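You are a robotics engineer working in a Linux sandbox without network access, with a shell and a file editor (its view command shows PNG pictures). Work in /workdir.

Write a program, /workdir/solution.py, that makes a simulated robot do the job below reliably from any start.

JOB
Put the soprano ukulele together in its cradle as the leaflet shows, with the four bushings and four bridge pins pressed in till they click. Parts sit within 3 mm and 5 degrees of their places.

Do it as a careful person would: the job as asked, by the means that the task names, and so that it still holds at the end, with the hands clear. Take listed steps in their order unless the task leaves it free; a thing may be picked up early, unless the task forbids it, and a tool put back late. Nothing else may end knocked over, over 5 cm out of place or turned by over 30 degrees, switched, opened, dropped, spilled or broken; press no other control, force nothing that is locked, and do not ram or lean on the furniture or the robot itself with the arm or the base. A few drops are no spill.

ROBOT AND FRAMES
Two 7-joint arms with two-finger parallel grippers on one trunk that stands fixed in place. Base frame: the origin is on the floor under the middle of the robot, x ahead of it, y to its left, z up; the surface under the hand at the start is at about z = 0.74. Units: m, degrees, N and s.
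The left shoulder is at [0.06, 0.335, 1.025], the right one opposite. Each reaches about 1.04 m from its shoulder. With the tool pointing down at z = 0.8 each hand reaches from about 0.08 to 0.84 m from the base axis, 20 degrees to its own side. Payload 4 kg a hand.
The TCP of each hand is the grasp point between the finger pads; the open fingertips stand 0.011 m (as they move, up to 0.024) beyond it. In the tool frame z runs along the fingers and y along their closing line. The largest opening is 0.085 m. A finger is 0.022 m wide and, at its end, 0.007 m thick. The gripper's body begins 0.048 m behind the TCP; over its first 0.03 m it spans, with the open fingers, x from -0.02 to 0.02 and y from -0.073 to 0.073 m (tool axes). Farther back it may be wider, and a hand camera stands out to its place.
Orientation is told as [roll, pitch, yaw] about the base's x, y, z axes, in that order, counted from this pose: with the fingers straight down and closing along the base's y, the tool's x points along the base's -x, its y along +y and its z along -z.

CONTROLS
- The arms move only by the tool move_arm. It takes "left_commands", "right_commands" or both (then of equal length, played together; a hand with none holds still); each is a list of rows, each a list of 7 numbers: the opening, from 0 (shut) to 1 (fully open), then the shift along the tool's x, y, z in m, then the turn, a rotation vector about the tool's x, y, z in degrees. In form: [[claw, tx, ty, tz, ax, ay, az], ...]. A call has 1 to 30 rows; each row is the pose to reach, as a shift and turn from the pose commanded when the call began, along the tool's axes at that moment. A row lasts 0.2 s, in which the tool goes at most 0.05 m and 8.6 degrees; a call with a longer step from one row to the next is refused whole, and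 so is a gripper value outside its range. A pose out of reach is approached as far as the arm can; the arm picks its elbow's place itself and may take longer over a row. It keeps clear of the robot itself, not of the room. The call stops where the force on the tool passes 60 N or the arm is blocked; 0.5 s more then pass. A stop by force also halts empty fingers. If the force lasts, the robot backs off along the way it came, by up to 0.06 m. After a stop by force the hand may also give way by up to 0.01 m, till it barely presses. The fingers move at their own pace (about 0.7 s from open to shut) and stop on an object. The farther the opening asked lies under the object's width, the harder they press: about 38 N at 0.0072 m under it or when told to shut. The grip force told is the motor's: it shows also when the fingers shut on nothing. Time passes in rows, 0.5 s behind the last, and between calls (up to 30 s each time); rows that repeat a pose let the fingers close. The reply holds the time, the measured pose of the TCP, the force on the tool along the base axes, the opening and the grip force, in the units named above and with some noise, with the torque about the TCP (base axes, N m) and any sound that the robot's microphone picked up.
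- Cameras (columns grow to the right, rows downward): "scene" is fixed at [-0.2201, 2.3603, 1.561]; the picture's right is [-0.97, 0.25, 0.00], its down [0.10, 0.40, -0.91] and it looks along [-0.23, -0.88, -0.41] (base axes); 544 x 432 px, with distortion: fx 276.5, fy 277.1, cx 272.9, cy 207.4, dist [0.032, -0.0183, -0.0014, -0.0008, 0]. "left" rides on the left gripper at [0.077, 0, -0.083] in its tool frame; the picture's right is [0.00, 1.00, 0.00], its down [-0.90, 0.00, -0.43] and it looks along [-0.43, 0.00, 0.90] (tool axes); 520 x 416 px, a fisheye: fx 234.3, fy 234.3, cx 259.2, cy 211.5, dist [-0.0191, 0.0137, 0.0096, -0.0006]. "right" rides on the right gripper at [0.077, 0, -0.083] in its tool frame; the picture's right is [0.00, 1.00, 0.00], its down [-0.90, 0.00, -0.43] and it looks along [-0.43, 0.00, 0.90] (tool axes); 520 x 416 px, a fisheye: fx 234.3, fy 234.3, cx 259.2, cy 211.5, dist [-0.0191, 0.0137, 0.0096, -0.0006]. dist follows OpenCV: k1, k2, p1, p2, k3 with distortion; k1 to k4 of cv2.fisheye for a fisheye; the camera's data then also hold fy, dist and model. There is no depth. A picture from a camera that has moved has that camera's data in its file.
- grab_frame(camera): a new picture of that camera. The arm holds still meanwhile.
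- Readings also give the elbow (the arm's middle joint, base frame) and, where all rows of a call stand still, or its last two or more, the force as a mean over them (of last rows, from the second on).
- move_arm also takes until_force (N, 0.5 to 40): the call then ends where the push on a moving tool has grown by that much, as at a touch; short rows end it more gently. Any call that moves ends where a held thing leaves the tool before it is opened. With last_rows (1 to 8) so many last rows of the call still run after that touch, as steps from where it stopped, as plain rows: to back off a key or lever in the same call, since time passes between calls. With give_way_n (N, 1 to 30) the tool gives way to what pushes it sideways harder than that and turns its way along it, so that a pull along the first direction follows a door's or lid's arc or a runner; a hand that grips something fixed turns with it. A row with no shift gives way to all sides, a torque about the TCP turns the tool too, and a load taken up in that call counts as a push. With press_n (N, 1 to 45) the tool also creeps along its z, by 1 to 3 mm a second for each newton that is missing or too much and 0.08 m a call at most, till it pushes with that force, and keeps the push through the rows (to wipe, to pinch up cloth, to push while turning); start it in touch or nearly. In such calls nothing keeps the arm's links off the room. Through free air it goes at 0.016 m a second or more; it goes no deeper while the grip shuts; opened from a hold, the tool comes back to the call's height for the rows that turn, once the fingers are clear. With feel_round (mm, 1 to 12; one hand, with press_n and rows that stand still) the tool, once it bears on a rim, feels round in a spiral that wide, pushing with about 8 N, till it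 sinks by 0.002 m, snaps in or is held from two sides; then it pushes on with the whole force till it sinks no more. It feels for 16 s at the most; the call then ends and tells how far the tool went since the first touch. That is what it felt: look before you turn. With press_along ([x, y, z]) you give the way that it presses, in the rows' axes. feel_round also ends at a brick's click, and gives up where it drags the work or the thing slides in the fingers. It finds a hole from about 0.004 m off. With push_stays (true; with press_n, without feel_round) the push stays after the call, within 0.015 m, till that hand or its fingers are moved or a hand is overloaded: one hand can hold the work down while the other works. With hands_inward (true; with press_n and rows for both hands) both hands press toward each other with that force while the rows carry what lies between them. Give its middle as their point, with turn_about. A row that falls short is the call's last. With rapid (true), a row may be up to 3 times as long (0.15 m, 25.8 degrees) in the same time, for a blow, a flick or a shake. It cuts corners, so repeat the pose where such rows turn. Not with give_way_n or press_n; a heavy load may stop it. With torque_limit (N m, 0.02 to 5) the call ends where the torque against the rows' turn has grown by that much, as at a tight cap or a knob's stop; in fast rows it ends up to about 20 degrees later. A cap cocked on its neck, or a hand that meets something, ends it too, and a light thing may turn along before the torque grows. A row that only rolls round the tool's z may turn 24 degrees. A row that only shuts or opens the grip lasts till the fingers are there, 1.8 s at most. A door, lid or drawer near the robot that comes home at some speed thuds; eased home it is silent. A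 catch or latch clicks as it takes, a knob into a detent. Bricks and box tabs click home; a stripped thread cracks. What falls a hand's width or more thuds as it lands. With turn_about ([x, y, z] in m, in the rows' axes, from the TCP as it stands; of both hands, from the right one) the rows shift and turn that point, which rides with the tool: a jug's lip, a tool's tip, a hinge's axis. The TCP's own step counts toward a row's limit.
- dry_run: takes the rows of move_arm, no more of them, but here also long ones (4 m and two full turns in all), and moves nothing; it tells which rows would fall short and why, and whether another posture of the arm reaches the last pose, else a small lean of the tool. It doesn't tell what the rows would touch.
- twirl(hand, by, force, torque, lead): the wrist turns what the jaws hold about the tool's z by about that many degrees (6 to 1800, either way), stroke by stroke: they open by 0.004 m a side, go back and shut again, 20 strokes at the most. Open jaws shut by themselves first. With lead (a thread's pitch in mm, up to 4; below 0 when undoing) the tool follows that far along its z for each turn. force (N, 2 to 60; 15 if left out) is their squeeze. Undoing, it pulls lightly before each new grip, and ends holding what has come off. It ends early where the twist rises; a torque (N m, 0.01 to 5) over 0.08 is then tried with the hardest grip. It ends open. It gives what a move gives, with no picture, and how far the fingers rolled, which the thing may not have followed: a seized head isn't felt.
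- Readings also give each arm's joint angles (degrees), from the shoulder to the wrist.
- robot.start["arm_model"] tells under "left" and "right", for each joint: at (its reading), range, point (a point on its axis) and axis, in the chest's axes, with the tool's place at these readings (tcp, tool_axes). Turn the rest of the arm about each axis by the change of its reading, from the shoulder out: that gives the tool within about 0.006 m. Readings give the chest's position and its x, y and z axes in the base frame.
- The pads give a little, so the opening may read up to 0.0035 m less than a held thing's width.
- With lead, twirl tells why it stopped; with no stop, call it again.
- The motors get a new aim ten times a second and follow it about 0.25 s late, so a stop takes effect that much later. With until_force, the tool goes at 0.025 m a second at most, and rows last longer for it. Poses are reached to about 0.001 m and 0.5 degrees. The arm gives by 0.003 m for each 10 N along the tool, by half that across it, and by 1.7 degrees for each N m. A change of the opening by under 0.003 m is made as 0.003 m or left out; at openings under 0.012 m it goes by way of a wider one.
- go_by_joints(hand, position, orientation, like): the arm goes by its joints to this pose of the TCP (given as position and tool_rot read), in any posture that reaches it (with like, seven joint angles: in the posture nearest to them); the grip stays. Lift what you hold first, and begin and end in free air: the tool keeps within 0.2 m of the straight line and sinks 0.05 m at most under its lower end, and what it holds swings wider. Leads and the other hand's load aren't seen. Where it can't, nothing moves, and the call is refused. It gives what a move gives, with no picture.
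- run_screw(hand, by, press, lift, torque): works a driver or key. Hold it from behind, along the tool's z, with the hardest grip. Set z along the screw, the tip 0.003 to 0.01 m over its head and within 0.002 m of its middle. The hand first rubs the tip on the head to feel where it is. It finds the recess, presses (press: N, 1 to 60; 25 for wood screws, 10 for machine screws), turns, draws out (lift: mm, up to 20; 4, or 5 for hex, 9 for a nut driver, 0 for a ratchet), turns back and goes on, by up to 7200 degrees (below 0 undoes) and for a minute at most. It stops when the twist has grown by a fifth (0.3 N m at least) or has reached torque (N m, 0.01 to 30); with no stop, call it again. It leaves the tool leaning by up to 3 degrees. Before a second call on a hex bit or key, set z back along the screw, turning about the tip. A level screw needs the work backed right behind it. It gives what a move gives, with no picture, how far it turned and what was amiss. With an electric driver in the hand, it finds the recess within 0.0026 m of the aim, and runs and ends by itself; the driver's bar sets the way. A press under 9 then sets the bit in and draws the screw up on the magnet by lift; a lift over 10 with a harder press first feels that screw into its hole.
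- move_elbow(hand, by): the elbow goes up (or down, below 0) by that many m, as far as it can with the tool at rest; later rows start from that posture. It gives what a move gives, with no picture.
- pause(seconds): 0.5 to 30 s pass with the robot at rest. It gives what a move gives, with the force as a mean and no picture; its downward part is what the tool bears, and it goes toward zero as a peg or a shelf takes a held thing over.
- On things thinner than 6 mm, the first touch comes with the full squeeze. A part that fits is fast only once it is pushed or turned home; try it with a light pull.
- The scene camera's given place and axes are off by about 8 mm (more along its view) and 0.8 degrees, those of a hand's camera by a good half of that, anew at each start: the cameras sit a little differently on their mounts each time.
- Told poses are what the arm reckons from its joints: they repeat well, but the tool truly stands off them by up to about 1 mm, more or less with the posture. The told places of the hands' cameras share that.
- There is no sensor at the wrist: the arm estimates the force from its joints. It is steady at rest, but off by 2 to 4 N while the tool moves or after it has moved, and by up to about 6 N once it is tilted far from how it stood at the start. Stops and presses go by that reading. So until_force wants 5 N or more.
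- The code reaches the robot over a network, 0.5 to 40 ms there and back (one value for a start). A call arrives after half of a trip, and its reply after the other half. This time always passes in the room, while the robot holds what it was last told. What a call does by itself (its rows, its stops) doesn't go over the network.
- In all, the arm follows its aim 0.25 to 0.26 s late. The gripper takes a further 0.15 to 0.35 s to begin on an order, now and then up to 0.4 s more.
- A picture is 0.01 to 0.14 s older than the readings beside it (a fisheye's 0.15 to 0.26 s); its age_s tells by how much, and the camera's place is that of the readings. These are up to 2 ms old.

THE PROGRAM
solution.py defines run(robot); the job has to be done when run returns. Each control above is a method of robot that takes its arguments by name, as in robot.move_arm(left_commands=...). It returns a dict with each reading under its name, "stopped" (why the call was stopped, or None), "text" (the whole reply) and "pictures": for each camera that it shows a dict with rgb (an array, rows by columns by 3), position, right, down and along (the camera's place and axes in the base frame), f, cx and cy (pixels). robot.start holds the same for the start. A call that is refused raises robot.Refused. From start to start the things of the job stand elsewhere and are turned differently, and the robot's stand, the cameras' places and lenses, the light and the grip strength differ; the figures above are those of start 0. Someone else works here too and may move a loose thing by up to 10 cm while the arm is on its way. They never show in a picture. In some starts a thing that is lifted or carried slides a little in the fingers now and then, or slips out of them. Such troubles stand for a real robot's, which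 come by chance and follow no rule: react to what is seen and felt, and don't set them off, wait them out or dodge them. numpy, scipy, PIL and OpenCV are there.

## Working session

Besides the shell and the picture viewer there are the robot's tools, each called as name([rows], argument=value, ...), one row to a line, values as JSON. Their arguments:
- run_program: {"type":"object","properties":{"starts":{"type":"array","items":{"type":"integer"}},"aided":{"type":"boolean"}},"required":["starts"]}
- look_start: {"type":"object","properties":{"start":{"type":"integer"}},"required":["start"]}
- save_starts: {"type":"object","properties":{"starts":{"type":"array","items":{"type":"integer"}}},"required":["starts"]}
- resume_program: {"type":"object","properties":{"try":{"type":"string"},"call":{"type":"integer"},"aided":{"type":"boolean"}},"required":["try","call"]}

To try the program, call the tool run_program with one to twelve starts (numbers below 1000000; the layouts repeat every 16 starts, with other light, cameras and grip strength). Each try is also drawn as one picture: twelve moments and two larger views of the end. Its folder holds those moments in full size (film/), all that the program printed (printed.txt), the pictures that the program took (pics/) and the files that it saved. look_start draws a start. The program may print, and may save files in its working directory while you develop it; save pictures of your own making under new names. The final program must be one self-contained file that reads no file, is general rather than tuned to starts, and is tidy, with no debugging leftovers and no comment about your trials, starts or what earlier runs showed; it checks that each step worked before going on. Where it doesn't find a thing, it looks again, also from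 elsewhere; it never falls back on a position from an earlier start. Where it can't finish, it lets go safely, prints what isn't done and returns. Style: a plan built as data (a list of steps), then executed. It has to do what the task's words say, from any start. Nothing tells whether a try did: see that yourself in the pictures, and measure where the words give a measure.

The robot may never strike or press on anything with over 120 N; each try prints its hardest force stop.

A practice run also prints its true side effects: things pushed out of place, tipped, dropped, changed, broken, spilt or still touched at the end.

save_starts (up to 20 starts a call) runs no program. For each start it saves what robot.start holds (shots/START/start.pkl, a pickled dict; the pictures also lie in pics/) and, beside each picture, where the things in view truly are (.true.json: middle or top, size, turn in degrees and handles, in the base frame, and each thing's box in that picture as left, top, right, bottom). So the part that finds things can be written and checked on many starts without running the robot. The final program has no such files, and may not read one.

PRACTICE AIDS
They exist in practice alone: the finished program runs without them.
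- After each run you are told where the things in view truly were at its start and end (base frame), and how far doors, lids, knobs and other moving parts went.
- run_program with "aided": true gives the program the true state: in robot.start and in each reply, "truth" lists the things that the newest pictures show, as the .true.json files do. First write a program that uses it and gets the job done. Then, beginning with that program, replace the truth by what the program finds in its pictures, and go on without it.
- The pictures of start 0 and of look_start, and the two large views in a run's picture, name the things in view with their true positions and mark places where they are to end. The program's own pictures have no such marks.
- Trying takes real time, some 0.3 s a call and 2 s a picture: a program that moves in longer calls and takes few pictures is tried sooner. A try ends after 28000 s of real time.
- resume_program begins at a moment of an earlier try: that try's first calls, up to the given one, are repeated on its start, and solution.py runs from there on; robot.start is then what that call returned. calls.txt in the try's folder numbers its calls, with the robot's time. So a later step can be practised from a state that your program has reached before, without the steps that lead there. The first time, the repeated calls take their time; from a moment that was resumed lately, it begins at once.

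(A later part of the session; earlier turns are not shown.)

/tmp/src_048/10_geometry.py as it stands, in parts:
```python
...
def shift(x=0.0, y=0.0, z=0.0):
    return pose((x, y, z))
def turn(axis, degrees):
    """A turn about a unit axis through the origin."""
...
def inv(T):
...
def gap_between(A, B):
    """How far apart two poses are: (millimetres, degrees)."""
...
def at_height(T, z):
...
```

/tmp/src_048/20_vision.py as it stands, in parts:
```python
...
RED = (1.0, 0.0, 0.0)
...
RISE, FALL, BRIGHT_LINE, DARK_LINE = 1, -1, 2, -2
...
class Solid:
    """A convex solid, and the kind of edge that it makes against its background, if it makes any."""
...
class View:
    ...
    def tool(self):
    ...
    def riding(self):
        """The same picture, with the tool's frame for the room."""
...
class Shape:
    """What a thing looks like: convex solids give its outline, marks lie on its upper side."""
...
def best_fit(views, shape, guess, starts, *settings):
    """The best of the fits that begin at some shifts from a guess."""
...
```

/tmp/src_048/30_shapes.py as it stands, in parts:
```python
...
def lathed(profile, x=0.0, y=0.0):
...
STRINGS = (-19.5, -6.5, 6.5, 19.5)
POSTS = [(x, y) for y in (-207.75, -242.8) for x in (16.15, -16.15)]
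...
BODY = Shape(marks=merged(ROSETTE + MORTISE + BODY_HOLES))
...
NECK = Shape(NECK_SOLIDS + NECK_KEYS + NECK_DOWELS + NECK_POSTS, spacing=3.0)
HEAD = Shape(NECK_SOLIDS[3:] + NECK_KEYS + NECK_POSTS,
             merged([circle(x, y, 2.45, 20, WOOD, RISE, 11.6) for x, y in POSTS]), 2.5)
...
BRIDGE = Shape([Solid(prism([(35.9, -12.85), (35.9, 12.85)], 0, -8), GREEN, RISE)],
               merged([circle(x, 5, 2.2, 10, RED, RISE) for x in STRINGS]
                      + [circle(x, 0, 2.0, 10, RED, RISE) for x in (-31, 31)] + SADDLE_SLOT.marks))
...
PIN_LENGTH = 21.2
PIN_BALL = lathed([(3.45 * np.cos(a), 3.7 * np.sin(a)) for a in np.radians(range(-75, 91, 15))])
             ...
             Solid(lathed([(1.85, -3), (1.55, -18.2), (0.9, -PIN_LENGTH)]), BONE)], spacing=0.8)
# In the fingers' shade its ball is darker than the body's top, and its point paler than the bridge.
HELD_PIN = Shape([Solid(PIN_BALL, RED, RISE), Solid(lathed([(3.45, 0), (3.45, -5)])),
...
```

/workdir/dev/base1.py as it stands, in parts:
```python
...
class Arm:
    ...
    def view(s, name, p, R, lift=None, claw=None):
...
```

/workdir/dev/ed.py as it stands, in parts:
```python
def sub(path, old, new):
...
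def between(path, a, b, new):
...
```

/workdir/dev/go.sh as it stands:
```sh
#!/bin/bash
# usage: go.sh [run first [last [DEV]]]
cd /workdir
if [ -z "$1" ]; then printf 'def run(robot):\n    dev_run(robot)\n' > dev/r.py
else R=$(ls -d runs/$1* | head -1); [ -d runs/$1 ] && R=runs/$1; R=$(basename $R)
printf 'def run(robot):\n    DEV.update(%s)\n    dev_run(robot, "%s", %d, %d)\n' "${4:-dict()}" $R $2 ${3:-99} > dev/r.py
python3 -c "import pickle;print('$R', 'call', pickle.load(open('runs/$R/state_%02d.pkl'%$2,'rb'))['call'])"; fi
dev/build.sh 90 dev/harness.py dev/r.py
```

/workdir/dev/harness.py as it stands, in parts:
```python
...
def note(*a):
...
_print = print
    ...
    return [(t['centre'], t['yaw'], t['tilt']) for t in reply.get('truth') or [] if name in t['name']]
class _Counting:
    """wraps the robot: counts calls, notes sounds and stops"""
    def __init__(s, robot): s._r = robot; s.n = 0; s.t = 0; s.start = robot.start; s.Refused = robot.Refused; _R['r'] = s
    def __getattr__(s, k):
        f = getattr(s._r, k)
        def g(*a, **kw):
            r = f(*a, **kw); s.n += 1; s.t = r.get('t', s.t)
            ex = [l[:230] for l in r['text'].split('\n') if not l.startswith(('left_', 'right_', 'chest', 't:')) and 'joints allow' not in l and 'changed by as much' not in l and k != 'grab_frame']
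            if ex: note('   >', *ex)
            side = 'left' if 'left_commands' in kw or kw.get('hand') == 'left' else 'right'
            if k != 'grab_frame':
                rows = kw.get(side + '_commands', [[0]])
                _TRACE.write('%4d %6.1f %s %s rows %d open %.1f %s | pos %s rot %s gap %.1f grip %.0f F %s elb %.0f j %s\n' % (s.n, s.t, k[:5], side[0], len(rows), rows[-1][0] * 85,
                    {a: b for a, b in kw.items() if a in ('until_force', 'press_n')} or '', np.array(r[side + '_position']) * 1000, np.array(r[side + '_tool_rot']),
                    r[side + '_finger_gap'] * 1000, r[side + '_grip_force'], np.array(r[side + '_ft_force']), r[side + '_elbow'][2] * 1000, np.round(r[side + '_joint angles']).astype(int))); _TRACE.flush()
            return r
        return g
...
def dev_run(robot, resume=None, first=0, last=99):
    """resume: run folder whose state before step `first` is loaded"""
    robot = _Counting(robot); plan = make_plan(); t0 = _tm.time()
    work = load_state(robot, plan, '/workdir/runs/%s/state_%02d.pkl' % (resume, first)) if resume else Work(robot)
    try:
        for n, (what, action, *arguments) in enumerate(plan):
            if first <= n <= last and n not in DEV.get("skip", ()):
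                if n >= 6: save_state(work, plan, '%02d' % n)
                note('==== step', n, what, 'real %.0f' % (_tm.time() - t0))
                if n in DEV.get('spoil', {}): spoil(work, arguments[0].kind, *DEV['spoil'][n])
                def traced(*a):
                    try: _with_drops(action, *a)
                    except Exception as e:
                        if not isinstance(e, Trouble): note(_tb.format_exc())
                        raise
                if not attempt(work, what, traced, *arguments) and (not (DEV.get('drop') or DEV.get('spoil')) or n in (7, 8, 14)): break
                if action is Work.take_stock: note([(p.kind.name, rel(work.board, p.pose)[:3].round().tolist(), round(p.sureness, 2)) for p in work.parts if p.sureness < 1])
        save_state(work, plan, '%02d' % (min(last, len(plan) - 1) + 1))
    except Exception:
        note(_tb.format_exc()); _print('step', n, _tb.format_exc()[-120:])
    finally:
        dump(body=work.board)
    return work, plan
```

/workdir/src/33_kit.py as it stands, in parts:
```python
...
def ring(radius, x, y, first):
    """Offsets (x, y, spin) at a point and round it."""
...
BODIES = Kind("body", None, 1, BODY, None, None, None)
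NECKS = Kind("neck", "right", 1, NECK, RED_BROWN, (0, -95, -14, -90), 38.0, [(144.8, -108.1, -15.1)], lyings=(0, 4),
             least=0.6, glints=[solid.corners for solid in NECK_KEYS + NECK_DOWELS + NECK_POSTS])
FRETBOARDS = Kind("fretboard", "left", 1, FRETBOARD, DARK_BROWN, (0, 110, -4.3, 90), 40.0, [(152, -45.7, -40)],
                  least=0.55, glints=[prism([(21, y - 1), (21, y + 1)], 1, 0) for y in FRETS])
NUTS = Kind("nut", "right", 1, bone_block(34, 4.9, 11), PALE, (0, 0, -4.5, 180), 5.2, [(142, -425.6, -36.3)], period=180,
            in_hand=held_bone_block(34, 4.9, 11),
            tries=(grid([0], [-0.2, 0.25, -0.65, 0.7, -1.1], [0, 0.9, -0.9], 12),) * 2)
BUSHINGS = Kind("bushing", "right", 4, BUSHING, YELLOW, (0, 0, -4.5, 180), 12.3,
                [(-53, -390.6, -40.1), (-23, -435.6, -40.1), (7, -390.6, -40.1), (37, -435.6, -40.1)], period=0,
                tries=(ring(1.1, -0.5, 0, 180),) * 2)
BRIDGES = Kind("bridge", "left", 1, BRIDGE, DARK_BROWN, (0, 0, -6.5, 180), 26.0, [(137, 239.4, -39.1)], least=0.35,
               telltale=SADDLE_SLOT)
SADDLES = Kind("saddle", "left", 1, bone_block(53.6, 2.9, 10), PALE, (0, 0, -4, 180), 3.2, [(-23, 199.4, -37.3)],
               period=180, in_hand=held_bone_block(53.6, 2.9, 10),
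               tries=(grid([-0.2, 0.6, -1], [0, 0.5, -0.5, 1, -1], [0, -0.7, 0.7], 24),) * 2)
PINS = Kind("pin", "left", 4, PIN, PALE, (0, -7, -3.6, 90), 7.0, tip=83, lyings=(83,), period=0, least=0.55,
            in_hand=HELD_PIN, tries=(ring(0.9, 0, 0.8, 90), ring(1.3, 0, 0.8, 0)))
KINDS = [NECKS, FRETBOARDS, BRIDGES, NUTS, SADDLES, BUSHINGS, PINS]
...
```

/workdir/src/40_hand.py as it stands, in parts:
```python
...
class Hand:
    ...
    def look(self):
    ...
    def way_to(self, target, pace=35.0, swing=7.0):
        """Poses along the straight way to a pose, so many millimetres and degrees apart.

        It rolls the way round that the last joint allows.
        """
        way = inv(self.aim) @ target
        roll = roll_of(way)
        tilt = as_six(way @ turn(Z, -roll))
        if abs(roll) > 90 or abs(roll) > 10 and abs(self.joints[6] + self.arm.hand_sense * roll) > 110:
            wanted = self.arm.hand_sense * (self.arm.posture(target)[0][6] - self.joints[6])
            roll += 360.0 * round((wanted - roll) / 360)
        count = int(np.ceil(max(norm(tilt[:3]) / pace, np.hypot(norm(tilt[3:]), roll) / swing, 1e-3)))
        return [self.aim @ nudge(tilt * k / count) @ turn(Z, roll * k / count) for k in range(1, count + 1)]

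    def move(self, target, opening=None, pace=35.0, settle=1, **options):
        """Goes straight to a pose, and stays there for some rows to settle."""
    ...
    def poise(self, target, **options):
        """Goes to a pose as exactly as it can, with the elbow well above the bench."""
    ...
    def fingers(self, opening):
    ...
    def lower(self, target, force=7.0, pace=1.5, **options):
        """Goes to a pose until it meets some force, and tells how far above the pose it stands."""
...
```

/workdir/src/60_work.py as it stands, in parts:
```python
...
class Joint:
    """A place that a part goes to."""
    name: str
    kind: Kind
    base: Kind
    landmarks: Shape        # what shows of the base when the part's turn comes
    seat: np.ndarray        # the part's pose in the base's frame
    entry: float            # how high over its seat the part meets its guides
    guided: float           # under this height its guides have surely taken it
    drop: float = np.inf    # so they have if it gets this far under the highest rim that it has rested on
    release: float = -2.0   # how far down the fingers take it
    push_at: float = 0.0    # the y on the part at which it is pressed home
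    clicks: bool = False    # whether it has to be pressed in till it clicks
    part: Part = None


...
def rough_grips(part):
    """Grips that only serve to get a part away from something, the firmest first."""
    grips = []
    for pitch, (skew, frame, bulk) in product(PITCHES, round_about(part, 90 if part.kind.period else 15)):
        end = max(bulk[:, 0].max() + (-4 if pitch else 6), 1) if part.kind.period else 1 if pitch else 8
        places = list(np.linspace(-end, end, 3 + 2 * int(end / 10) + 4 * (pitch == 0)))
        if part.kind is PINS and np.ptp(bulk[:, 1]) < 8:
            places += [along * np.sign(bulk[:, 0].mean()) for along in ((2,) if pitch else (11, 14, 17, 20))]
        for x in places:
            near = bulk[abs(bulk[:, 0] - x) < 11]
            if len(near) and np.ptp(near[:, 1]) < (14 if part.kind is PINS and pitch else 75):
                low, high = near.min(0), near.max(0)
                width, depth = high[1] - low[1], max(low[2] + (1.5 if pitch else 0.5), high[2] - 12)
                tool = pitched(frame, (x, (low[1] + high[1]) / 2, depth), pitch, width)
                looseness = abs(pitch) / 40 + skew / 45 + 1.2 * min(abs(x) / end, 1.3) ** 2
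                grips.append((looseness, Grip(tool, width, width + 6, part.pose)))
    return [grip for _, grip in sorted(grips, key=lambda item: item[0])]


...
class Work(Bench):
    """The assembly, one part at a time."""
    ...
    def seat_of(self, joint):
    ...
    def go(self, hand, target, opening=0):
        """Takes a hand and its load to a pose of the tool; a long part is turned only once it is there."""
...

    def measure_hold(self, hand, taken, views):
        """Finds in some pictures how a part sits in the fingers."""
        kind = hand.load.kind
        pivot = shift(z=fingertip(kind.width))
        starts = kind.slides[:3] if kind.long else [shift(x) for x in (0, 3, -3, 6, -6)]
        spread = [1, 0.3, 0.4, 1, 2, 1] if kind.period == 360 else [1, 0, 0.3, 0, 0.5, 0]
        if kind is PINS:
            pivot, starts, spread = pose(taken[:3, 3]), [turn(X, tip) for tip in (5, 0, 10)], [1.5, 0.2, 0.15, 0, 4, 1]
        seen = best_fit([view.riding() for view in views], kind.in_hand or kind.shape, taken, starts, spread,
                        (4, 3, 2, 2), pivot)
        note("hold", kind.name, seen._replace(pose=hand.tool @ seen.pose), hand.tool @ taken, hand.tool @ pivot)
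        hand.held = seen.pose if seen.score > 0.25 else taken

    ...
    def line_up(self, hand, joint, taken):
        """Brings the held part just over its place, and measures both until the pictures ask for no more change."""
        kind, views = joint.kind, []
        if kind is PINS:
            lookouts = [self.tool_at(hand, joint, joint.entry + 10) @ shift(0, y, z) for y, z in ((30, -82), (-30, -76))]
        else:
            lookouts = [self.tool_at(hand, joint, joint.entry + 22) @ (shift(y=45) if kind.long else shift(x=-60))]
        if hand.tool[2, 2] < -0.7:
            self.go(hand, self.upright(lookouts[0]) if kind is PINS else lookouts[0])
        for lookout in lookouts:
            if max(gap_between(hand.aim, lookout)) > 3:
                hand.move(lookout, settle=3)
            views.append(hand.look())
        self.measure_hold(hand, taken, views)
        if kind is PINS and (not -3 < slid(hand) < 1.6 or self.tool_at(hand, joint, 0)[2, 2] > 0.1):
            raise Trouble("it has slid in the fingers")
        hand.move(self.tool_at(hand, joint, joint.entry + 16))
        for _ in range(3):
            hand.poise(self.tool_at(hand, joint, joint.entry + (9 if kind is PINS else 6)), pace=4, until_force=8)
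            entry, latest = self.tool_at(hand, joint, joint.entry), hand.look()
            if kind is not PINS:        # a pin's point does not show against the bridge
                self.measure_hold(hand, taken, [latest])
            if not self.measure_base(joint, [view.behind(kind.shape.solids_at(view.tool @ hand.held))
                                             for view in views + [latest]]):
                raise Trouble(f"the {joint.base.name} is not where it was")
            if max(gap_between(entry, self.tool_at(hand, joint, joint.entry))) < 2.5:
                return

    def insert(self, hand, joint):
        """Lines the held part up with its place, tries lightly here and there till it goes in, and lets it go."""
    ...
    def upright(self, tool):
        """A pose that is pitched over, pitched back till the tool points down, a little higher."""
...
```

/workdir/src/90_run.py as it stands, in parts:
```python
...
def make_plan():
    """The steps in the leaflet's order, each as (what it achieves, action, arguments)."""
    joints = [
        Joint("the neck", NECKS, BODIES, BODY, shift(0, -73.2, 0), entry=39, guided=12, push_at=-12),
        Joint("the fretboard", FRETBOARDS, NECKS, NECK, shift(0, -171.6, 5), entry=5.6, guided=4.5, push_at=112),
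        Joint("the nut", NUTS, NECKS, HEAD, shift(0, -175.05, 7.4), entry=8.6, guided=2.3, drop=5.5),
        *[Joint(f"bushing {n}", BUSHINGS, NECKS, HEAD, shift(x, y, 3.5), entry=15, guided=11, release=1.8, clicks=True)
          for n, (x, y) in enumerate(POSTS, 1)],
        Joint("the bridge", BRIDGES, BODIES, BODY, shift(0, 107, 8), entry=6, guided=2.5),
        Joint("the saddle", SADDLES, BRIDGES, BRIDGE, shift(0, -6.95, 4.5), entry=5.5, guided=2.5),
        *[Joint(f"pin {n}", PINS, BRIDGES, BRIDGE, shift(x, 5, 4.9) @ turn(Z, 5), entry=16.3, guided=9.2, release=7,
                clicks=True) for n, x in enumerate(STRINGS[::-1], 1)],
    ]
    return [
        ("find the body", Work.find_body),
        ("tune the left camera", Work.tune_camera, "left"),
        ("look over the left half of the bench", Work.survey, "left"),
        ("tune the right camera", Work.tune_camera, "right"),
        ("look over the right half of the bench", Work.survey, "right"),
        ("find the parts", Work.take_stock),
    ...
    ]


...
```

```bash
cd /workdir; cat > /tmp/e.py <<'EOF'
import sys; sys.path.insert(0,'dev')
from ed import *
W='src/60_work.py'; K='src/33_kit.py'; H='src/40_hand.py'; S='src/35_search.py'; B='src/50_bench.py'; P='src/30_shapes.py'; R='src/90_run.py'
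between(P,"# In the fingers' shade",None,'''# In the fingers' shade it is darker than the body's top.
HELD_PIN = Shape([Solid(PIN_BALL, RED, RISE), Solid(lathed([(3.45, 0), (3.45, -5)])),
                  Solid(lathed([(1.85, -3), (1.55, -19), (1.4, -20.4), (0.7, -PIN_LENGTH)]), RED, RISE)], spacing=0.5)
''')
between(W,"        kind, views = joint.kind, []\n        if kind is PINS:\n            lookouts","        if kind is PINS and (not -3","""        kind = joint.kind
        lookout = self.seat_of(joint) @ shift(z=joint.entry) @ shift(*joint.lookout) @ inv(hand.held)
        if hand.tool[2, 2] < -0.7:
            self.go(hand, self.upright(lookout) if kind is PINS else lookout)
        if max(gap_between(hand.aim, lookout)) > 3:
            hand.move(lookout, settle=3)
        first = hand.look()
        self.measure_hold(hand, taken, first)
""")
sub(W,"self.measure_hold(hand, taken, [latest])","self.measure_hold(hand, taken, latest)")
sub(W,"for view in views + [latest]]):","for view in (first, latest)]):")
sub(W,'''    def measure_hold(self, hand, taken, views):
        """Finds in some pictures how a part sits in the fingers."""''','''    def measure_hold(self, hand, taken, view):
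        """Finds in a picture how a part sits in the fingers."""''')
sub(W,"""        seen = best_fit([view.riding() for view in views], kind.in_hand or kind.shape, taken, starts, spread,
                        (4, 3, 2, 2), pivot)""","""        seen = best_fit([view.riding()], kind.in_hand or kind.shape, taken, starts, spread, (4, 3, 2, 2), pivot)""")
sub(W,"    drop: float = np.inf ","    lookout: tuple = (0, 0, 22)     # where, from its entry, it is held for a first look\n    drop: float = np.inf ")
between(R,"    joints = [","    return [",'''    beside, short = (45, 0, 22), (-60, 0, 22)
    joints = [
        Joint("the neck", NECKS, BODIES, BODY, shift(0, -73.2, 0), entry=39, guided=12, lookout=beside, push_at=-12),
        Joint("the fretboard", FRETBOARDS, NECKS, NECK, shift(0, -171.6, 5), entry=5.6, guided=4.5, lookout=beside,
              push_at=112),
        Joint("the nut", NUTS, NECKS, HEAD, shift(0, -175.05, 7.4), entry=8.6, guided=2.3, drop=5.5),
        *[Joint(f"bushing {n}", BUSHINGS, NECKS, HEAD, shift(x, y, 3.5), entry=15, guided=11, release=1.8, clicks=True)
          for n, (x, y) in enumerate(POSTS, 1)],
        Joint("the bridge", BRIDGES, BODIES, BODY, shift(0, 107, 8), entry=6, guided=2.5, lookout=short),
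        Joint("the saddle", SADDLES, BRIDGES, BRIDGE, shift(0, -6.95, 4.5), entry=5.5, guided=2.5, lookout=short),
        *[Joint(f"pin {n}", PINS, BRIDGES, BRIDGE, shift(x, 5, 4.9) @ turn(Z, 5), entry=16.3, guided=9.2,
                lookout=(0, -12, 28), release=7, clicks=True) for n, x in enumerate(STRINGS[::-1], 1)],
    ]
''')
sub(K,"tries=(ring(0.9, 0, 0.8, 90), ring(1.3, 0, 0.8, 0))","tries=(ring(0.9, 0, 0.3, 90), ring(1.3, 0, 0.3, 0))")
sub(K,"tries=(ring(1.1, -0.5, 0, 180),) * 2","tries=(ring(1.1, -0.3, 0, 0),) * 2")
H='dev/harness.py'
sub(H,"            r = f(*a, **kw); s.n += 1;","            if _tm.time() - _T0 > DEV.get('limit', 1500): raise _TimeUp()\n            r = f(*a, **kw); s.n += 1;")
sub(H,"class _Counting:","_T0 = _tm.time()\nclass _TimeUp(BaseException): pass\nclass _Counting:")
sub(H,"    except Exception:\n        note(_tb.format_exc()); _print('step'","    except _TimeUp:\n        note('PRINT TIME UP'); _print('time up in step', n)\n    except Exception:\n        note(_tb.format_exc()); _print('step'")
EOF
python3 /tmp/e.py; grep -h "==== step 22" runs/041*/notes.txt | cut -c1-80 | head -4
cat > dev/e.py <<'EOF'
_old = Work.line_up
def _line_up(self, hand, joint, taken):
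    _old(self, hand, joint, taken); out = []
    for x, y in [(0, y) for y in (-2.1, -1.4, -0.7, 1.4, 2.1, 2.8)] + [(x, 0.3) for x in (-2.1, -1.4, 1.4, 2.1)]:
        seated = self.seat_of(joint) @ shift(x, y) @ inv(hand.held)
        hand.poise(shift(z=joint.entry + 2) @ seated, pace=4)
        out.append(round(hand.lower(shift(z=joint.entry - 4) @ seated, 5), 1))
        hand.move(at_height(hand.aim, seated[2, 3] + joint.entry + 3), pace=4, settle=0, until_force=8)
    note('WINDOW', *out); _old(self, hand, joint, taken)
Work.line_up = _line_up
def run(robot):
    dev_run(robot, RUN, 16, 19)
RUN = '041_start13'
EOF
dev/build.sh 90 dev/harness.py dev/e.py
```

```text
 673  999.9 ==== step 22 take the hands away real 678
 609  886.0 ==== step 22 take the hands away real 608
 669  947.3 ==== step 22 take the hands away real 648
 654  919.4 ==== step 22 take the hands away real 646
2249 solution.py
```

resume_program(try="041_start13", call=453, aided=true)

```text
start 13: the program ran to its end; ended at 1454 s after 597 calls; force stops 0; side effects: none; picture: runs/049_start13/film.png
truly, at the start (base frame, m): ukulele neck middle [0.778, -0.225, 0.779], turned -90.0 degrees; fretboard middle [0.785, 0.071, 0.765], turned -90.0 degrees; bone nut middle [0.775, -0.415, 0.766], turned -90.0 degrees; bridge middle [0.77, 0.25, 0.765], turned -90.0 degrees; bone saddle middle [0.61, 0.21, 0.766], turned -90.0 degrees; bridge pin middle [0.559, 0.307, 0.743], turned 84.0 degrees; bridge pin middle [0.556, 0.247, 0.756], turned 176.0 degrees; bridge pin middle [0.511, 0.179, 0.743], turned 128.0 degrees; tuner bushing middle [0.58, -0.38, 0.764], turned -90.0 degrees; tuner bushing middle [0.61, -0.425, 0.764], turned -90.0 degrees; tuner bushing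 middle [0.64, -0.38, 0.764], turned -90.0 degrees; tuner bushing middle [0.67, -0.425, 0.764], turned -90.0 degrees; soprano ukulele body middle [0.633, 0.055, 0.784], turned -90.0 degrees; ukulele workboard middle [0.685, -0.08, 0.767], turned -90.0 degrees
truly, at the end (base frame, m): ukulele neck middle [0.633, -0.19, 0.794], turned -89.0 degrees; fretboard middle [0.633, -0.128, 0.81], turned -90.0 degrees; bone nut middle [0.634, -0.237, 0.81], turned -89.0 degrees; bridge middle [0.636, 0.119, 0.812], turned -91.0 degrees; bone saddle middle [0.636, 0.112, 0.816], turned -92.0 degrees; bridge pin middle [0.63, 0.124, 0.812], turned 162.0 degrees; bridge pin middle [0.617, 0.124, 0.812], turned 79.0 degrees; bridge pin middle [0.643, 0.124, 0.812], turned 109.0 degrees; bridge pin middle [0.656, 0.123, 0.812], turned 75.0 degrees; tuner bushing middle [0.65, -0.269, 0.808], turned -89.0 degrees; tuner bushing middle [0.618, -0.27, 0.808], turned -89.0 degrees; tuner bushing middle [0.651, -0.304, 0.808], turned -90.0 degrees; tuner bushing middle [0.619, -0.305, 0.808], turned -90.0 degrees; soprano ukulele body middle [0.634, 0.056, 0.784], turned -91.0 degrees; ukulele workboard middle [0.685, -0.08, 0.767], turned -90.0 degrees; ukulele leaflet middle [0.952, -0.044, 0.873], turned -91.0 degrees
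truly, parts that move: care kit box inner wall turns from 90 (shut) to 0 (open) degrees: 0 at the start, 0 to 0 on the way, 0 at the end; care kit box front wall turns from 90 (shut) to 0 (open) degrees: -0 at the start, -0 to -0 on the way, -0 at the end; care kit box right front ear turns from 90 (shut) to 0 (open) degrees: -0 at the start, -0 to -0 on the way, -0 at the end
The pin: something is in the way of the fingers.
The pin: it had to be drawn out of a corner.
The pin: it had to be drawn out of a corner.
The pin: it had to be drawn out of a corner.
The pin: it had to be drawn out of a corner.
The pin: it is not where it was seen.
```

```bash
cd /workdir; python3 dev/dig.py 049 16,17,18,19 50; grep -h "WINDOW\|lowered\| hold \| floor " runs/049*/notes.txt | cut -c1-110
```

```text
## 049_start13 38
  ==== step 16 fit pin 1
  B pin [30 307 -65] yaw 153 sure 0.61 truth ((31, 307, -64), (267, 83)) #0
  463 grip 6.8 0.1 True [36.7 321.0 -41.8 0.0 0.0 -117.4]
  ==== step 17 fit pin 2
  B pin [-121 170 -65] yaw -30 sure 0.42 truth ((-121, 168, -64), (218, 83)) #7
  564 grip 7.2 0.5 True [-128.5 156.8 -41.8 -0 0.0 60.0]
  ==== step 18 fit pin 3
  B pin [-72 297 -65] yaw -96 sure 0.41 truth ((-72, 296, -64), (174, 90)) #14
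  !  something is in the way of the fingers.
  S [pin [-72 298 -63] yaw -96 sure 0.45] truth ((-72, 296, -64), (174, 90)) #16
  B pin [-73 297 -65] yaw -96 sure 0.55 truth ((-72, 296, -64), (174, 90)) #19
  687 grip 24.8 -0.2 False [-74.4 304.3 -41.9 -0 -0 -81.2]
  B pin [-68 322 -65] yaw -97 sure 0.62 truth ((-68, 321, -64), (173, 90)) #20
  704 grip 7.2 0.4 True [-83.8 324.3 -41.8 -0 -0.0 -6.9]
  ==== step 19 fit pin 4
  B pin [-75 236 -52] yaw 84 sure 0.62 truth ((-75, 235, -51), (-30, 83)) #29
  825 drag -2.1 [0.3 1.3 6.2] [-24.7 -3.8 0 ] [-76.4 224.2 -23.5 13.2 6.6 -125.7]
  !  it had to be drawn out of a corner.
  S [pin [-75 236 -51] yaw 84 sure 0.66] truth ((-75, 235, -51), (-31, 83)) #31
  B pin [-75 236 -52] yaw 82 sure 0.61 truth ((-75, 235, -51), (-31, 83)) #32
  844 drag -1.7 [0.3 -0.7 7.1] [-24.7 3.4 0 ] [-69.4 221.9 -23.5 10.2 8.9 -97.5]
  !  it had to be drawn out of a corner.
  S [pin [-76 237 -51] yaw 81 sure 0.48] truth ((-77, 235, -51), (-31, 83)) #34
  B pin [-76 237 -52] yaw 82 sure 0.56 truth ((-77, 235, -51), (-31, 83)) #35
  863 drag -2.0 [-0.4 -1 6.5] [-23.0 9.7 0 ] [-70.6 222.3 -23.4 8.5 -9.8 81.6]
  !  it had to be drawn out of a corner.
  S [pin [-77 237 -51] yaw 77 sure 0.54] truth ((-78, 236, -51), (191, 83)) #37
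  B pin [-78 238 -52] yaw 77 sure 0.50 truth ((-78, 236, -51), (191, 83)) #38
  882 drag -2.1 [0.6 -0.5 4.3] [-24.9 -0.8 0 ] [-58.7 225.8 -23.6 4.5 11.4 -43.0]
  !  it had to be drawn out of a corner.
  S [pin [-94 242 -52] yaw 67 sure 0.57] truth ((-95, 240, -51), (-24, 90)) #40
  B pin [-95 242 -52] yaw 68 sure 0.61 truth ((-95, 240, -51), (-24, 90)) #41
  901 grip 7.2 0.1 False [-95.5 241.0 -29.5 -0 -0 -142.6]
  B pin [-134 246 -64] yaw 68 sure 0.61 truth ((-144, 236, -64), (240, 83)) #42
  !  it is not where it was seen.
  S [] truth {(-4, 112, 5): (253, 0), (-144, 236, -64): (240, 83), (9, 112, 5): (200, 0), (22, 112, 5): (166, 0)} #44
  B pin [-144 237 -65] yaw 127 sure 0.56 truth ((-144, 236, -64), (240, 83)) #47
  936 grip 6.8 0.5 True [-131.5 245.9 -41.6 0.0 0.0 -143.1]
 461  612.6 floor 1.50 [-1.9 -0.1  6.6]
 468  626.5 hold pin [ 0.04 -0.06  0.01  0.   -1.64  0.05] [0.97] #1
 524  684.4 WINDOW 3.90 4.10 0.30 4.10 3.90 4.00 4.10 3.70 3.90 3.90
 526  685.7 hold pin [-0.01 -0.06  0.02 -0.02 -1.28 -0.39] [0.97] #3
 537  697.1 lowered 0 0.30 0 7.42 [-2.6  4.3 10.7] [ 7.39 -0.22 -0.66  0.05 -0.05  0.06]
 562  739.8 floor 1.61 [-1.1 -0.5  1.7]
 569  751.0 hold pin [ 0.77 -0.08  0.02 -0.02 -0.42 -0.41] [0.97] #8
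 632  814.0 WINDOW 5.30 0.90 0.60 5.30 5.50 5.20 5.30 5.30 5.40 5.30
 634  815.3 hold pin [ 0.84 -0.08  0.02  0.   -1.14  0.07] [0.97] #10
 639  821.3 lowered 0 0.30 0 8.14 [-0.9  4.5  9.5] [ 8.08  0.09 -1.05  0.09  0.07  0.15]
 685  901.6 floor 2.12 [ 0.3 -0.1  2.6]
 702  931.4 floor 1.42 [ 0.9 -0.5  2.4]
 709  944.1 hold pin [ 0.16 -0.06  0.01  0.   -7.34  0.01] [0.96] #21
 763  999.4 WINDOW 5.20 5.10 0.50 5.00 5.10 5.30 5.00 5.20 5.00 5.10
 765 1000.7 hold pin [-2.21  0.01 -0.01  0.01 -1.33  0.19] [0.9] #23
 775 1010.8 lowered 0 0.30 0 14.78 [-1.7  3.3 10.5] [14.74  0.55 -1.12  0.07 -0.34 -0.06]
 778 1014.5 lowered 0.00 1.20 0 14.98 [-2.4  3.2  9.7] [14.89 -0.07 -1.69 -0.03  0.16  0.11]
 784 1021.8 lowered -0.00 -0.60 0 6.38 [-2.3  3.6 11.8] [ 6.35 -0.13 -0.64  0.46  0.06 -0.07]
 899 1259.3 floor 1.25 [-1.9  0.1  7.4]
 934 1313.7 floor 1.71 [ 0.4 -0.3  3. ]
 941 1327.0 hold pin [ 0.23  0.01  0.02  0.01 -1.44  0.3 ] [0.95] #48
 996 1384.9 WINDOW 3.70 -0.10 0.40 3.90 3.90 4.10 3.70 3.70 0.20 0.80
 998 1386.2 hold pin [-0.01  0.03  0.02 -0.01 -0.84 -0.14] [0.91] #50
1007 1395.2 lowered 0 0.30 0 15.75 [-2.3  3.9  8. ] [15.62 -0.28 -2.02 -0.16  0.27 -0.05]
1013 1401.5 lowered 0.00 1.20 0 15.95 [-2.1  4.4  8.3] [15.89 -0.2  -1.35 -0.16  0.17 -0.11]
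1019 1408.3 lowered -0.00 -0.60 0 9.95 [-1.4  3.3 12. ] [ 9.9   0.04 -0.92 -0.16 -0.03 -0.16]
1025 1415.5 lowered -0.78 0.75 0 16.05 [-1.7  3.7  7.7] [15.94  0.02 -1.89 -0.23 -0.11  0.35]
1031 1422.5 lowered 0.78 -0.15 0 9.25 [-2.5  3.8  7.9] [ 9.28  0.34 -0.16  0.24 -0.03 -0.18]
```

```bash
cd /workdir; grep -n "SEARCH \[\]" -A3 runs/049*/notes.txt | cut -c1-250; sed -n 1,60p dev/t_search.py
```

```text
109: 926 1296.2 SEARCH [] truth {(-4, 112, 5): (253, 0), (-144, 236, -64): (240, 83), (9, 112, 5): (200, 0), (22, 112, 5): (166, 0)} #44 views 4 real 10
110- 930 1307.2 examine pin [-0.02 -0.01 -0.01  0.   -0.12 -0.02] [0.93] #47
111- 930 1307.2 BELIEF pin [-144.  237.  -65.] yaw 127 sure 0.56 truth ((-144, 236, -64), (240, 83)) #47
112- 934 1313.7 floor 1.71 [ 0.4 -0.3  3. ]
"""replays the searches after drops: t_search.py RUNS kinds [all]"""
import sys,re,glob,time; sys.path.insert(0,'dev')
from devtools import *
from multiprocessing import Pool
cv2.setNumThreads(0); m=load(); TN={'neck':'ukulele neck','nut':'bone nut','saddle':'bone saddle','bushing':'tuner bushing','pin':'bridge pin'}
K={k.name:k for k in m.KINDS}|{k.name+str(k.forms.index(k)):k for k in m.TOPPLED}
def cases(runs,kinds,every):
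    out=[]
    for f in sorted(sum((glob.glob('runs/%s*/notes.txt'%r) for r in runs),[])):
        run=f.split('/')[1]; step=0; fresh=False
        for l in open(f):
            g=re.search(r'==== step (\d+)',l)
            if g: step=int(g.group(1))
            g=re.search(r'PRINT The (\w+): (.*)',l)
            if g: kind=g.group(1); fresh=bool(re.search('DROPPED|slipped',g.group(2))); point=None
            g=re.search(r'TROUBLE \[([^\]]*)',l)
            if 'SEARCH' in l and kind in kinds and (fresh or every) and 'truth {}' not in l: out.append((run,step,kind,int(re.search(r'#(\d+)',l).group(1))))
    return out
def cached(c):
    import os
    run,step,kind,n=c; f='cache/%s_%d.pkl'%(run,n)
    if not os.path.exists(f):
        L,more=pickle.load(open('runs/%s/log.pkl'%run,'rb')); pickle.dump((L[n-1:n+1],more),open(f,'wb'))
    return replay(m,f)[0],pickle.load(open('runs/%s/state_%02d.pkl'%(run,step),'rb'))
def one(c):
    run,step,kind,n=c; views,st=cached(c); B=st['board']
    name=TN.get(kind,kind); k=K[kind]
    T={tuple(t['centre']):t for v in views for t in v.entry['truth'] if t['name']==name}
    parts=[m.Part(K[a],P,f) for a,P,f in st['parts']]; C=[np.array(c)*1000 for c in T]
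    parts=[p for p in parts if p.kind.name!=kind or p.fitted or (k.count>1 and min(m.norm(p.middle-c) for c in C)<6)]
    C=[(c,t) for c,t in zip(C,T.values()) if all(m.norm(p.middle-c)>6 for p in parts if p.kind.name==kind)]
    rel=m.Relief(B,parts); floor=(views[0].tool[:3,3]+views[1].tool[:3,3])/2; floor[2]=B[2,3]+m.BOARD
    t0=time.time(); F=m.lying_about(views,k,1,rel,(),floor,220); dt=time.time()-t0
    if not C: return c,'no truth',None
    cc,t=min(C,key=lambda ct:m.norm(ct[0]-(F[0].middle if F else floor)))
    s='%-13s %-9s #%3d truth %s yaw %4.0f tilt %3.0f | '%(run,kind,n,m.apply(m.inv(B),cc).round(),t['yaw']+90,t['tilt'])
    im=None
    if F:
        p=F[0]; d=p.middle-cc; s+='%d off %s yaw %4.0f tilt %3.0f sure %.2f %s'%(k.forms.index(p.kind),d.round(),m.heading(p.pose[:,0]),m.angle_between(p.pose[:3,2],m.Z),p.sureness,'BAD' if m.norm(d)>(9 if k.long else 5) else '')
    else: s+='NONE'
    v=min(views,key=lambda v:np.linalg.norm(v.pixels(cc)-v.centre)); r=150 if k.long else 55; q=np.clip(v.pixels(cc).astype(int),r,(519-r,415-r))
    return c,s+' %.0fs'%dt,overlay(m,v,[(F[0].kind.shape,F[0].pose)] if F else [],size=390,box=(q[0]-r,q[1]-r,q[0]+r,q[1]+r))
if __name__=='__main__':
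    cs=cases(sys.argv[1].split(','),sys.argv[2].split(','),len(sys.argv)>3)
    print(len(cs),"cases",flush=True)
    with Pool(2) as P: R=P.map_async(one,cs,1).get(540)
    for c,s,im in R: print(s)
    R=[r for r in R if r[2] is not None]
    bad=[r for r in R if 'BAD' in r[1] or 'NONE' in r[1]]; print(len(bad),'bad of',len(R)); R=(bad+[r for r in R if r not in bad])[:16]
    mont([r[2] for r in R],4,'v/a.png',labels=['%s %s %d'%(r[0][0],r[0][2],r[0][3]) for r in R])
```

```bash
cd /workdir; sed -i 's/else 1 if pitch else 8$/else 1 if pitch else 9.5/' src/60_work.py; sed -i 's/tries=(ring(0.9, 0, 0.3, 90), ring(1.3, 0, 0.3, 0))/tries=(ring(0.9, 0, -0.4, 90), ring(1.3, 0, -0.4, 0))/' src/33_kit.py; sed -i "s/041_start13/041_start2/; s/for y in (-2.1, -1.4, -0.7, 1.4, 2.1, 2.8)\] + \[(x, 0.3) for x in (-2.1, -1.4, 1.4, 2.1)\]/for y in (-0.5, -1.2, -1.9, 0.2, 0.9)] + [(x, -0.5) for x in (-1.4, -0.7, 0.7, 1.4)]/" dev/e.py; dev/build.sh 90 dev/harness.py dev/e.py
```

```text
2249 solution.py
```

resume_program(try="041_start2", call=540, aided=true)

```text
start 2: the program ran to its end; ended at 1309 s after 449 calls; force stops 0; side effects: none; picture: runs/050_start2/film.png
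truly, at the start (base frame, m): ukulele neck middle [0.705, -0.191, 0.77], turned -1.0 degrees; fretboard middle [0.785, 0.121, 0.765], turned -90.0 degrees; bone nut middle [0.775, -0.365, 0.766], turned -90.0 degrees; bridge middle [0.77, 0.3, 0.765], turned -90.0 degrees; bone saddle middle [0.61, 0.26, 0.766], turned -90.0 degrees; bridge pin middle [0.512, 0.256, 0.743], turned -19.0 degrees; soprano ukulele body middle [0.633, 0.105, 0.784], turned -90.0 degrees
truly, at the end (base frame, m): ukulele neck middle [0.634, -0.139, 0.794], turned -90.0 degrees; fretboard middle [0.634, -0.077, 0.81], turned -90.0 degrees; bone nut middle [0.634, -0.186, 0.81], turned -90.0 degrees; bridge middle [0.633, 0.17, 0.812], turned -90.0 degrees; bone saddle middle [0.633, 0.163, 0.816], turned -90.0 degrees; bridge pin middle [0.653, 0.175, 0.813], turned 111.0 degrees; bridge pin middle [0.627, 0.175, 0.813], turned 80.0 degrees; bridge pin middle [0.614, 0.175, 0.812], turned 113.0 degrees; bridge pin middle [0.64, 0.175, 0.813], turned 76.0 degrees; tuner bushing middle [0.65, -0.219, 0.808], turned -90.0 degrees; tuner bushing middle [0.618, -0.219, 0.808], turned -89.0 degrees; tuner bushing middle [0.65, -0.254, 0.808], turned -89.0 degrees; tuner bushing middle [0.618, -0.254, 0.808], turned -90.0 degrees; soprano ukulele body middle [0.633, 0.106, 0.784], turned -90.0 degrees; ukulele workboard middle [0.685, -0.03, 0.767], turned -90.0 degrees; ukulele leaflet middle [0.968, -0.012, 0.873], turned -89.0 degrees
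The pin: the fingers closed on nothing.
```

```bash
cd /workdir; python3 dev/dig.py 050 16,17,18,19 30; grep -h "WINDOW\|lowered\| hold \| base " runs/050*/notes.txt | cut -c1-100
```

```text
## 050_start2 20
  ==== step 16 fit pin 1
  B pin [63 235 -52] yaw 119 sure 0.72 truth ((64, 233, -51), (233, 83)) #0
  550 grip 0.0 0.2 True [76.2 242.3 -28.0 -0.0 -0.0 -150.8]
  !  the fingers closed on nothing.
  S [pin [114 271 -51] yaw 122 sure 0.56] truth ((115, 269, -51), (212, 90)) #2
  B pin [-121 195 -65] yaw -175 sure 0.47 truth ((-120, 195, -64), (71, 83)) #3
  569 grip 6.8 -0.2 True [-122.3 210.7 -41.2 -0 -0.0 -85.1]
  ==== step 17 fit pin 2
  B pin [113 270 -52] yaw 122 sure 0.57 truth ((115, 269, -51), (212, 90)) #10
  662 grip 6.8 0.3 True [126.7 278.2 -28.0 -0.0 -0.0 -148.3 ]
  ==== step 18 fit pin 3
  B pin [-87 181 -52] yaw -34 sure 0.59 truth ((-86, 180, -51), (213, 83)) #17
  759 grip 25.2 -0.0 False [-86.6 180.6 -28.5 -0 -0 -33.9]
  B pin [-139 180 -65] yaw -34 sure 0.43 truth ((-139, 179, -64), (213, 83)) #18
  776 grip 6.8 0.3 True [-147.8 167.0 -41.2 0.0 -0.0 56.3]
  ==== step 19 fit pin 4
  B pin [-71 307 -65] yaw -55 sure 0.54 truth ((-71, 306, -64), (193, 83)) #25
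  871 grip 7.2 -0.3 False [-71.2 302.8 -41.6 0 -0 95.1]
  B pin [-70 330 -65] yaw 4 sure 0.57 truth ((-70, 329, -64), (118, 83)) #26
  887 grip 6.8 0.2 True [-68.7 314.0 -41.0 0.0 -0.0 94.3]
 574  772.1 hold pin [ 0.12 -0.17 -0.   -0.01 -2.55 -0.14] [0.75] #4
 577  774.4 base bridge [-0.17  0.87  0.13  0.    0.    0.08] [0.5  0.81] #5
 629  830.8 WINDOW 0.70 1.00 0.70 5.50 5.40 1.50 0.70 1.00 2.10
 631  832.1 hold pin [ 0.1  -0.13 -0.   -0.03 -3.45 -0.65] [0.87] #6
 634  834.5 base bridge [ 1.04  0.25  0.12  0.   -0.01 -0.28] [0.56 0.87] #7
 636  838.2 lowered 0 -0.40 0 8.29 [-1.3 -0.8  3.6] [ 8.27  0.06 -0.57  0.13 -0.   -0.08]
 647  850.8 base bridge [ 0.27 -0.52  1.84  0.    0.01  0.06] [0.82 0.75] #9
 667  894.1 hold pin [ 1.18 -0.11 -0.   -0.02 -8.85 -0.56] [0.79] #11
 670  896.7 base bridge [-0.47  0.94  0.38  0.   -0.    0.02] [0.44 0.81] #12
 720  950.6 WINDOW 1.20 0.40 1.10 5.10 5.40 0.60 0.80 5.40 5.50
 722  952.0 hold pin [ 1.15 -0.16  0.    0.   -8.37  0.06] [0.66] #13
 728  957.1 base bridge [-1.37  0.23  0.17 -0.    0.01  0.26] [0.31 0.67] #14
 733  963.7 lowered 0 -0.40 0 8.38 [-0.7 -0.8  1.1] [ 8.37 -0.02  0.3  -0.33  0.19 -0.15]
 743  975.4 base bridge [ 0.02 -0.62  1.75 -0.    0.01  0.1 ] [0.81 0.74] #16
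 781 1050.8 hold pin [-0.81 -0.16 -0.01 -0.01 -2.89 -0.23] [0.8] #19
 786 1055.0 base bridge [ 0.62  0.76  0.42 -0.   -0.   -0.  ] [0.44 0.99] #20
 828 1102.2 WINDOW 3.70 0.80 0.70 4.00 3.80 3.90 0.40 0.30 1.00
 830 1103.5 hold pin [-0.91 -0.24 -0.02 -0.01 -2.54 -0.28] [0.73] #21
 836 1108.7 base bridge [ 0.51  0.81  0.46 -0.   -0.01 -0.19] [0.56 0.83] #22
 838 1112.0 lowered 0 -0.40 0 16.05 [-0.6 -1.3 -0.3] [16.    0.03 -1.2   0.18  0.16  0.14]
 843 1117.5 lowered 0.00 0.50 0 16.05 [ 0.1 -1.9  1.9] [15.96 -0.3  -1.68 -0.23  0.14 -0.08]
 846 1121.9 lowered -0.00 -1.30 0 6.55 [ 0.9 -1.4  2.4] [ 6.56 -0.31 -0.09 -0.12 -0.14  0.18]
 856 1133.5 base bridge [-0.15 -1.23  1.86  0.    0.   -0.04] [0.78 0.55] #24
 892 1197.4 hold pin [-0.98 -0.15 -0.01 -0.01 -4.31 -0.33] [0.75] #27
 898 1202.5 base bridge [-0.09  1.05  0.22 -0.   -0.   -0.2 ] [0.5 1. ] #28
 952 1261.0 WINDOW 1.10 0.60 0.10 4.40 4.00 2.10 0.80 4.20 3.90
 954 1262.4 hold pin [ 0.06 -0.19 -0.01  0.01 -4.51  0.23] [0.51] #29
 957 1264.7 base bridge [-0.63  0.19  0.26  0.   -0.    0.07] [0.44 0.82] #30
 960 1268.5 lowered 0 -0.40 0 17.59 [ 0.   0.  -0.9] [17.55  0.23 -1.07  0.03 -0.02  0.09]
 966 1274.9 lowered 0.00 0.50 0 17.39 [ 1.4 -0.1 -0.9] [17.38 -0.91 -0.56  0.03  0.38  0.24]
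 972 1281.9 lowered -0.00 -1.30 0 8.09 [ 0.  -0.9  2.1] [ 8.08 -0.19 -0.24  0.03  0.08  0.13]
 983 1294.5 base bridge [ 1.19 -0.76  1.82  0.01  0.02  0.01] [0.71 0.73] #32
```

```bash
cd /workdir; sed -i 's/tries=(ring(0.9, 0, -0.4, 90), ring(1.3, 0, -0.4, 0))/tries=(ring(0.9, 0, -0.9, 90), ring(1.3, 0, -0.9, 0))/' src/33_kit.py; dev/go.sh
```

```text
2238 solution.py
```

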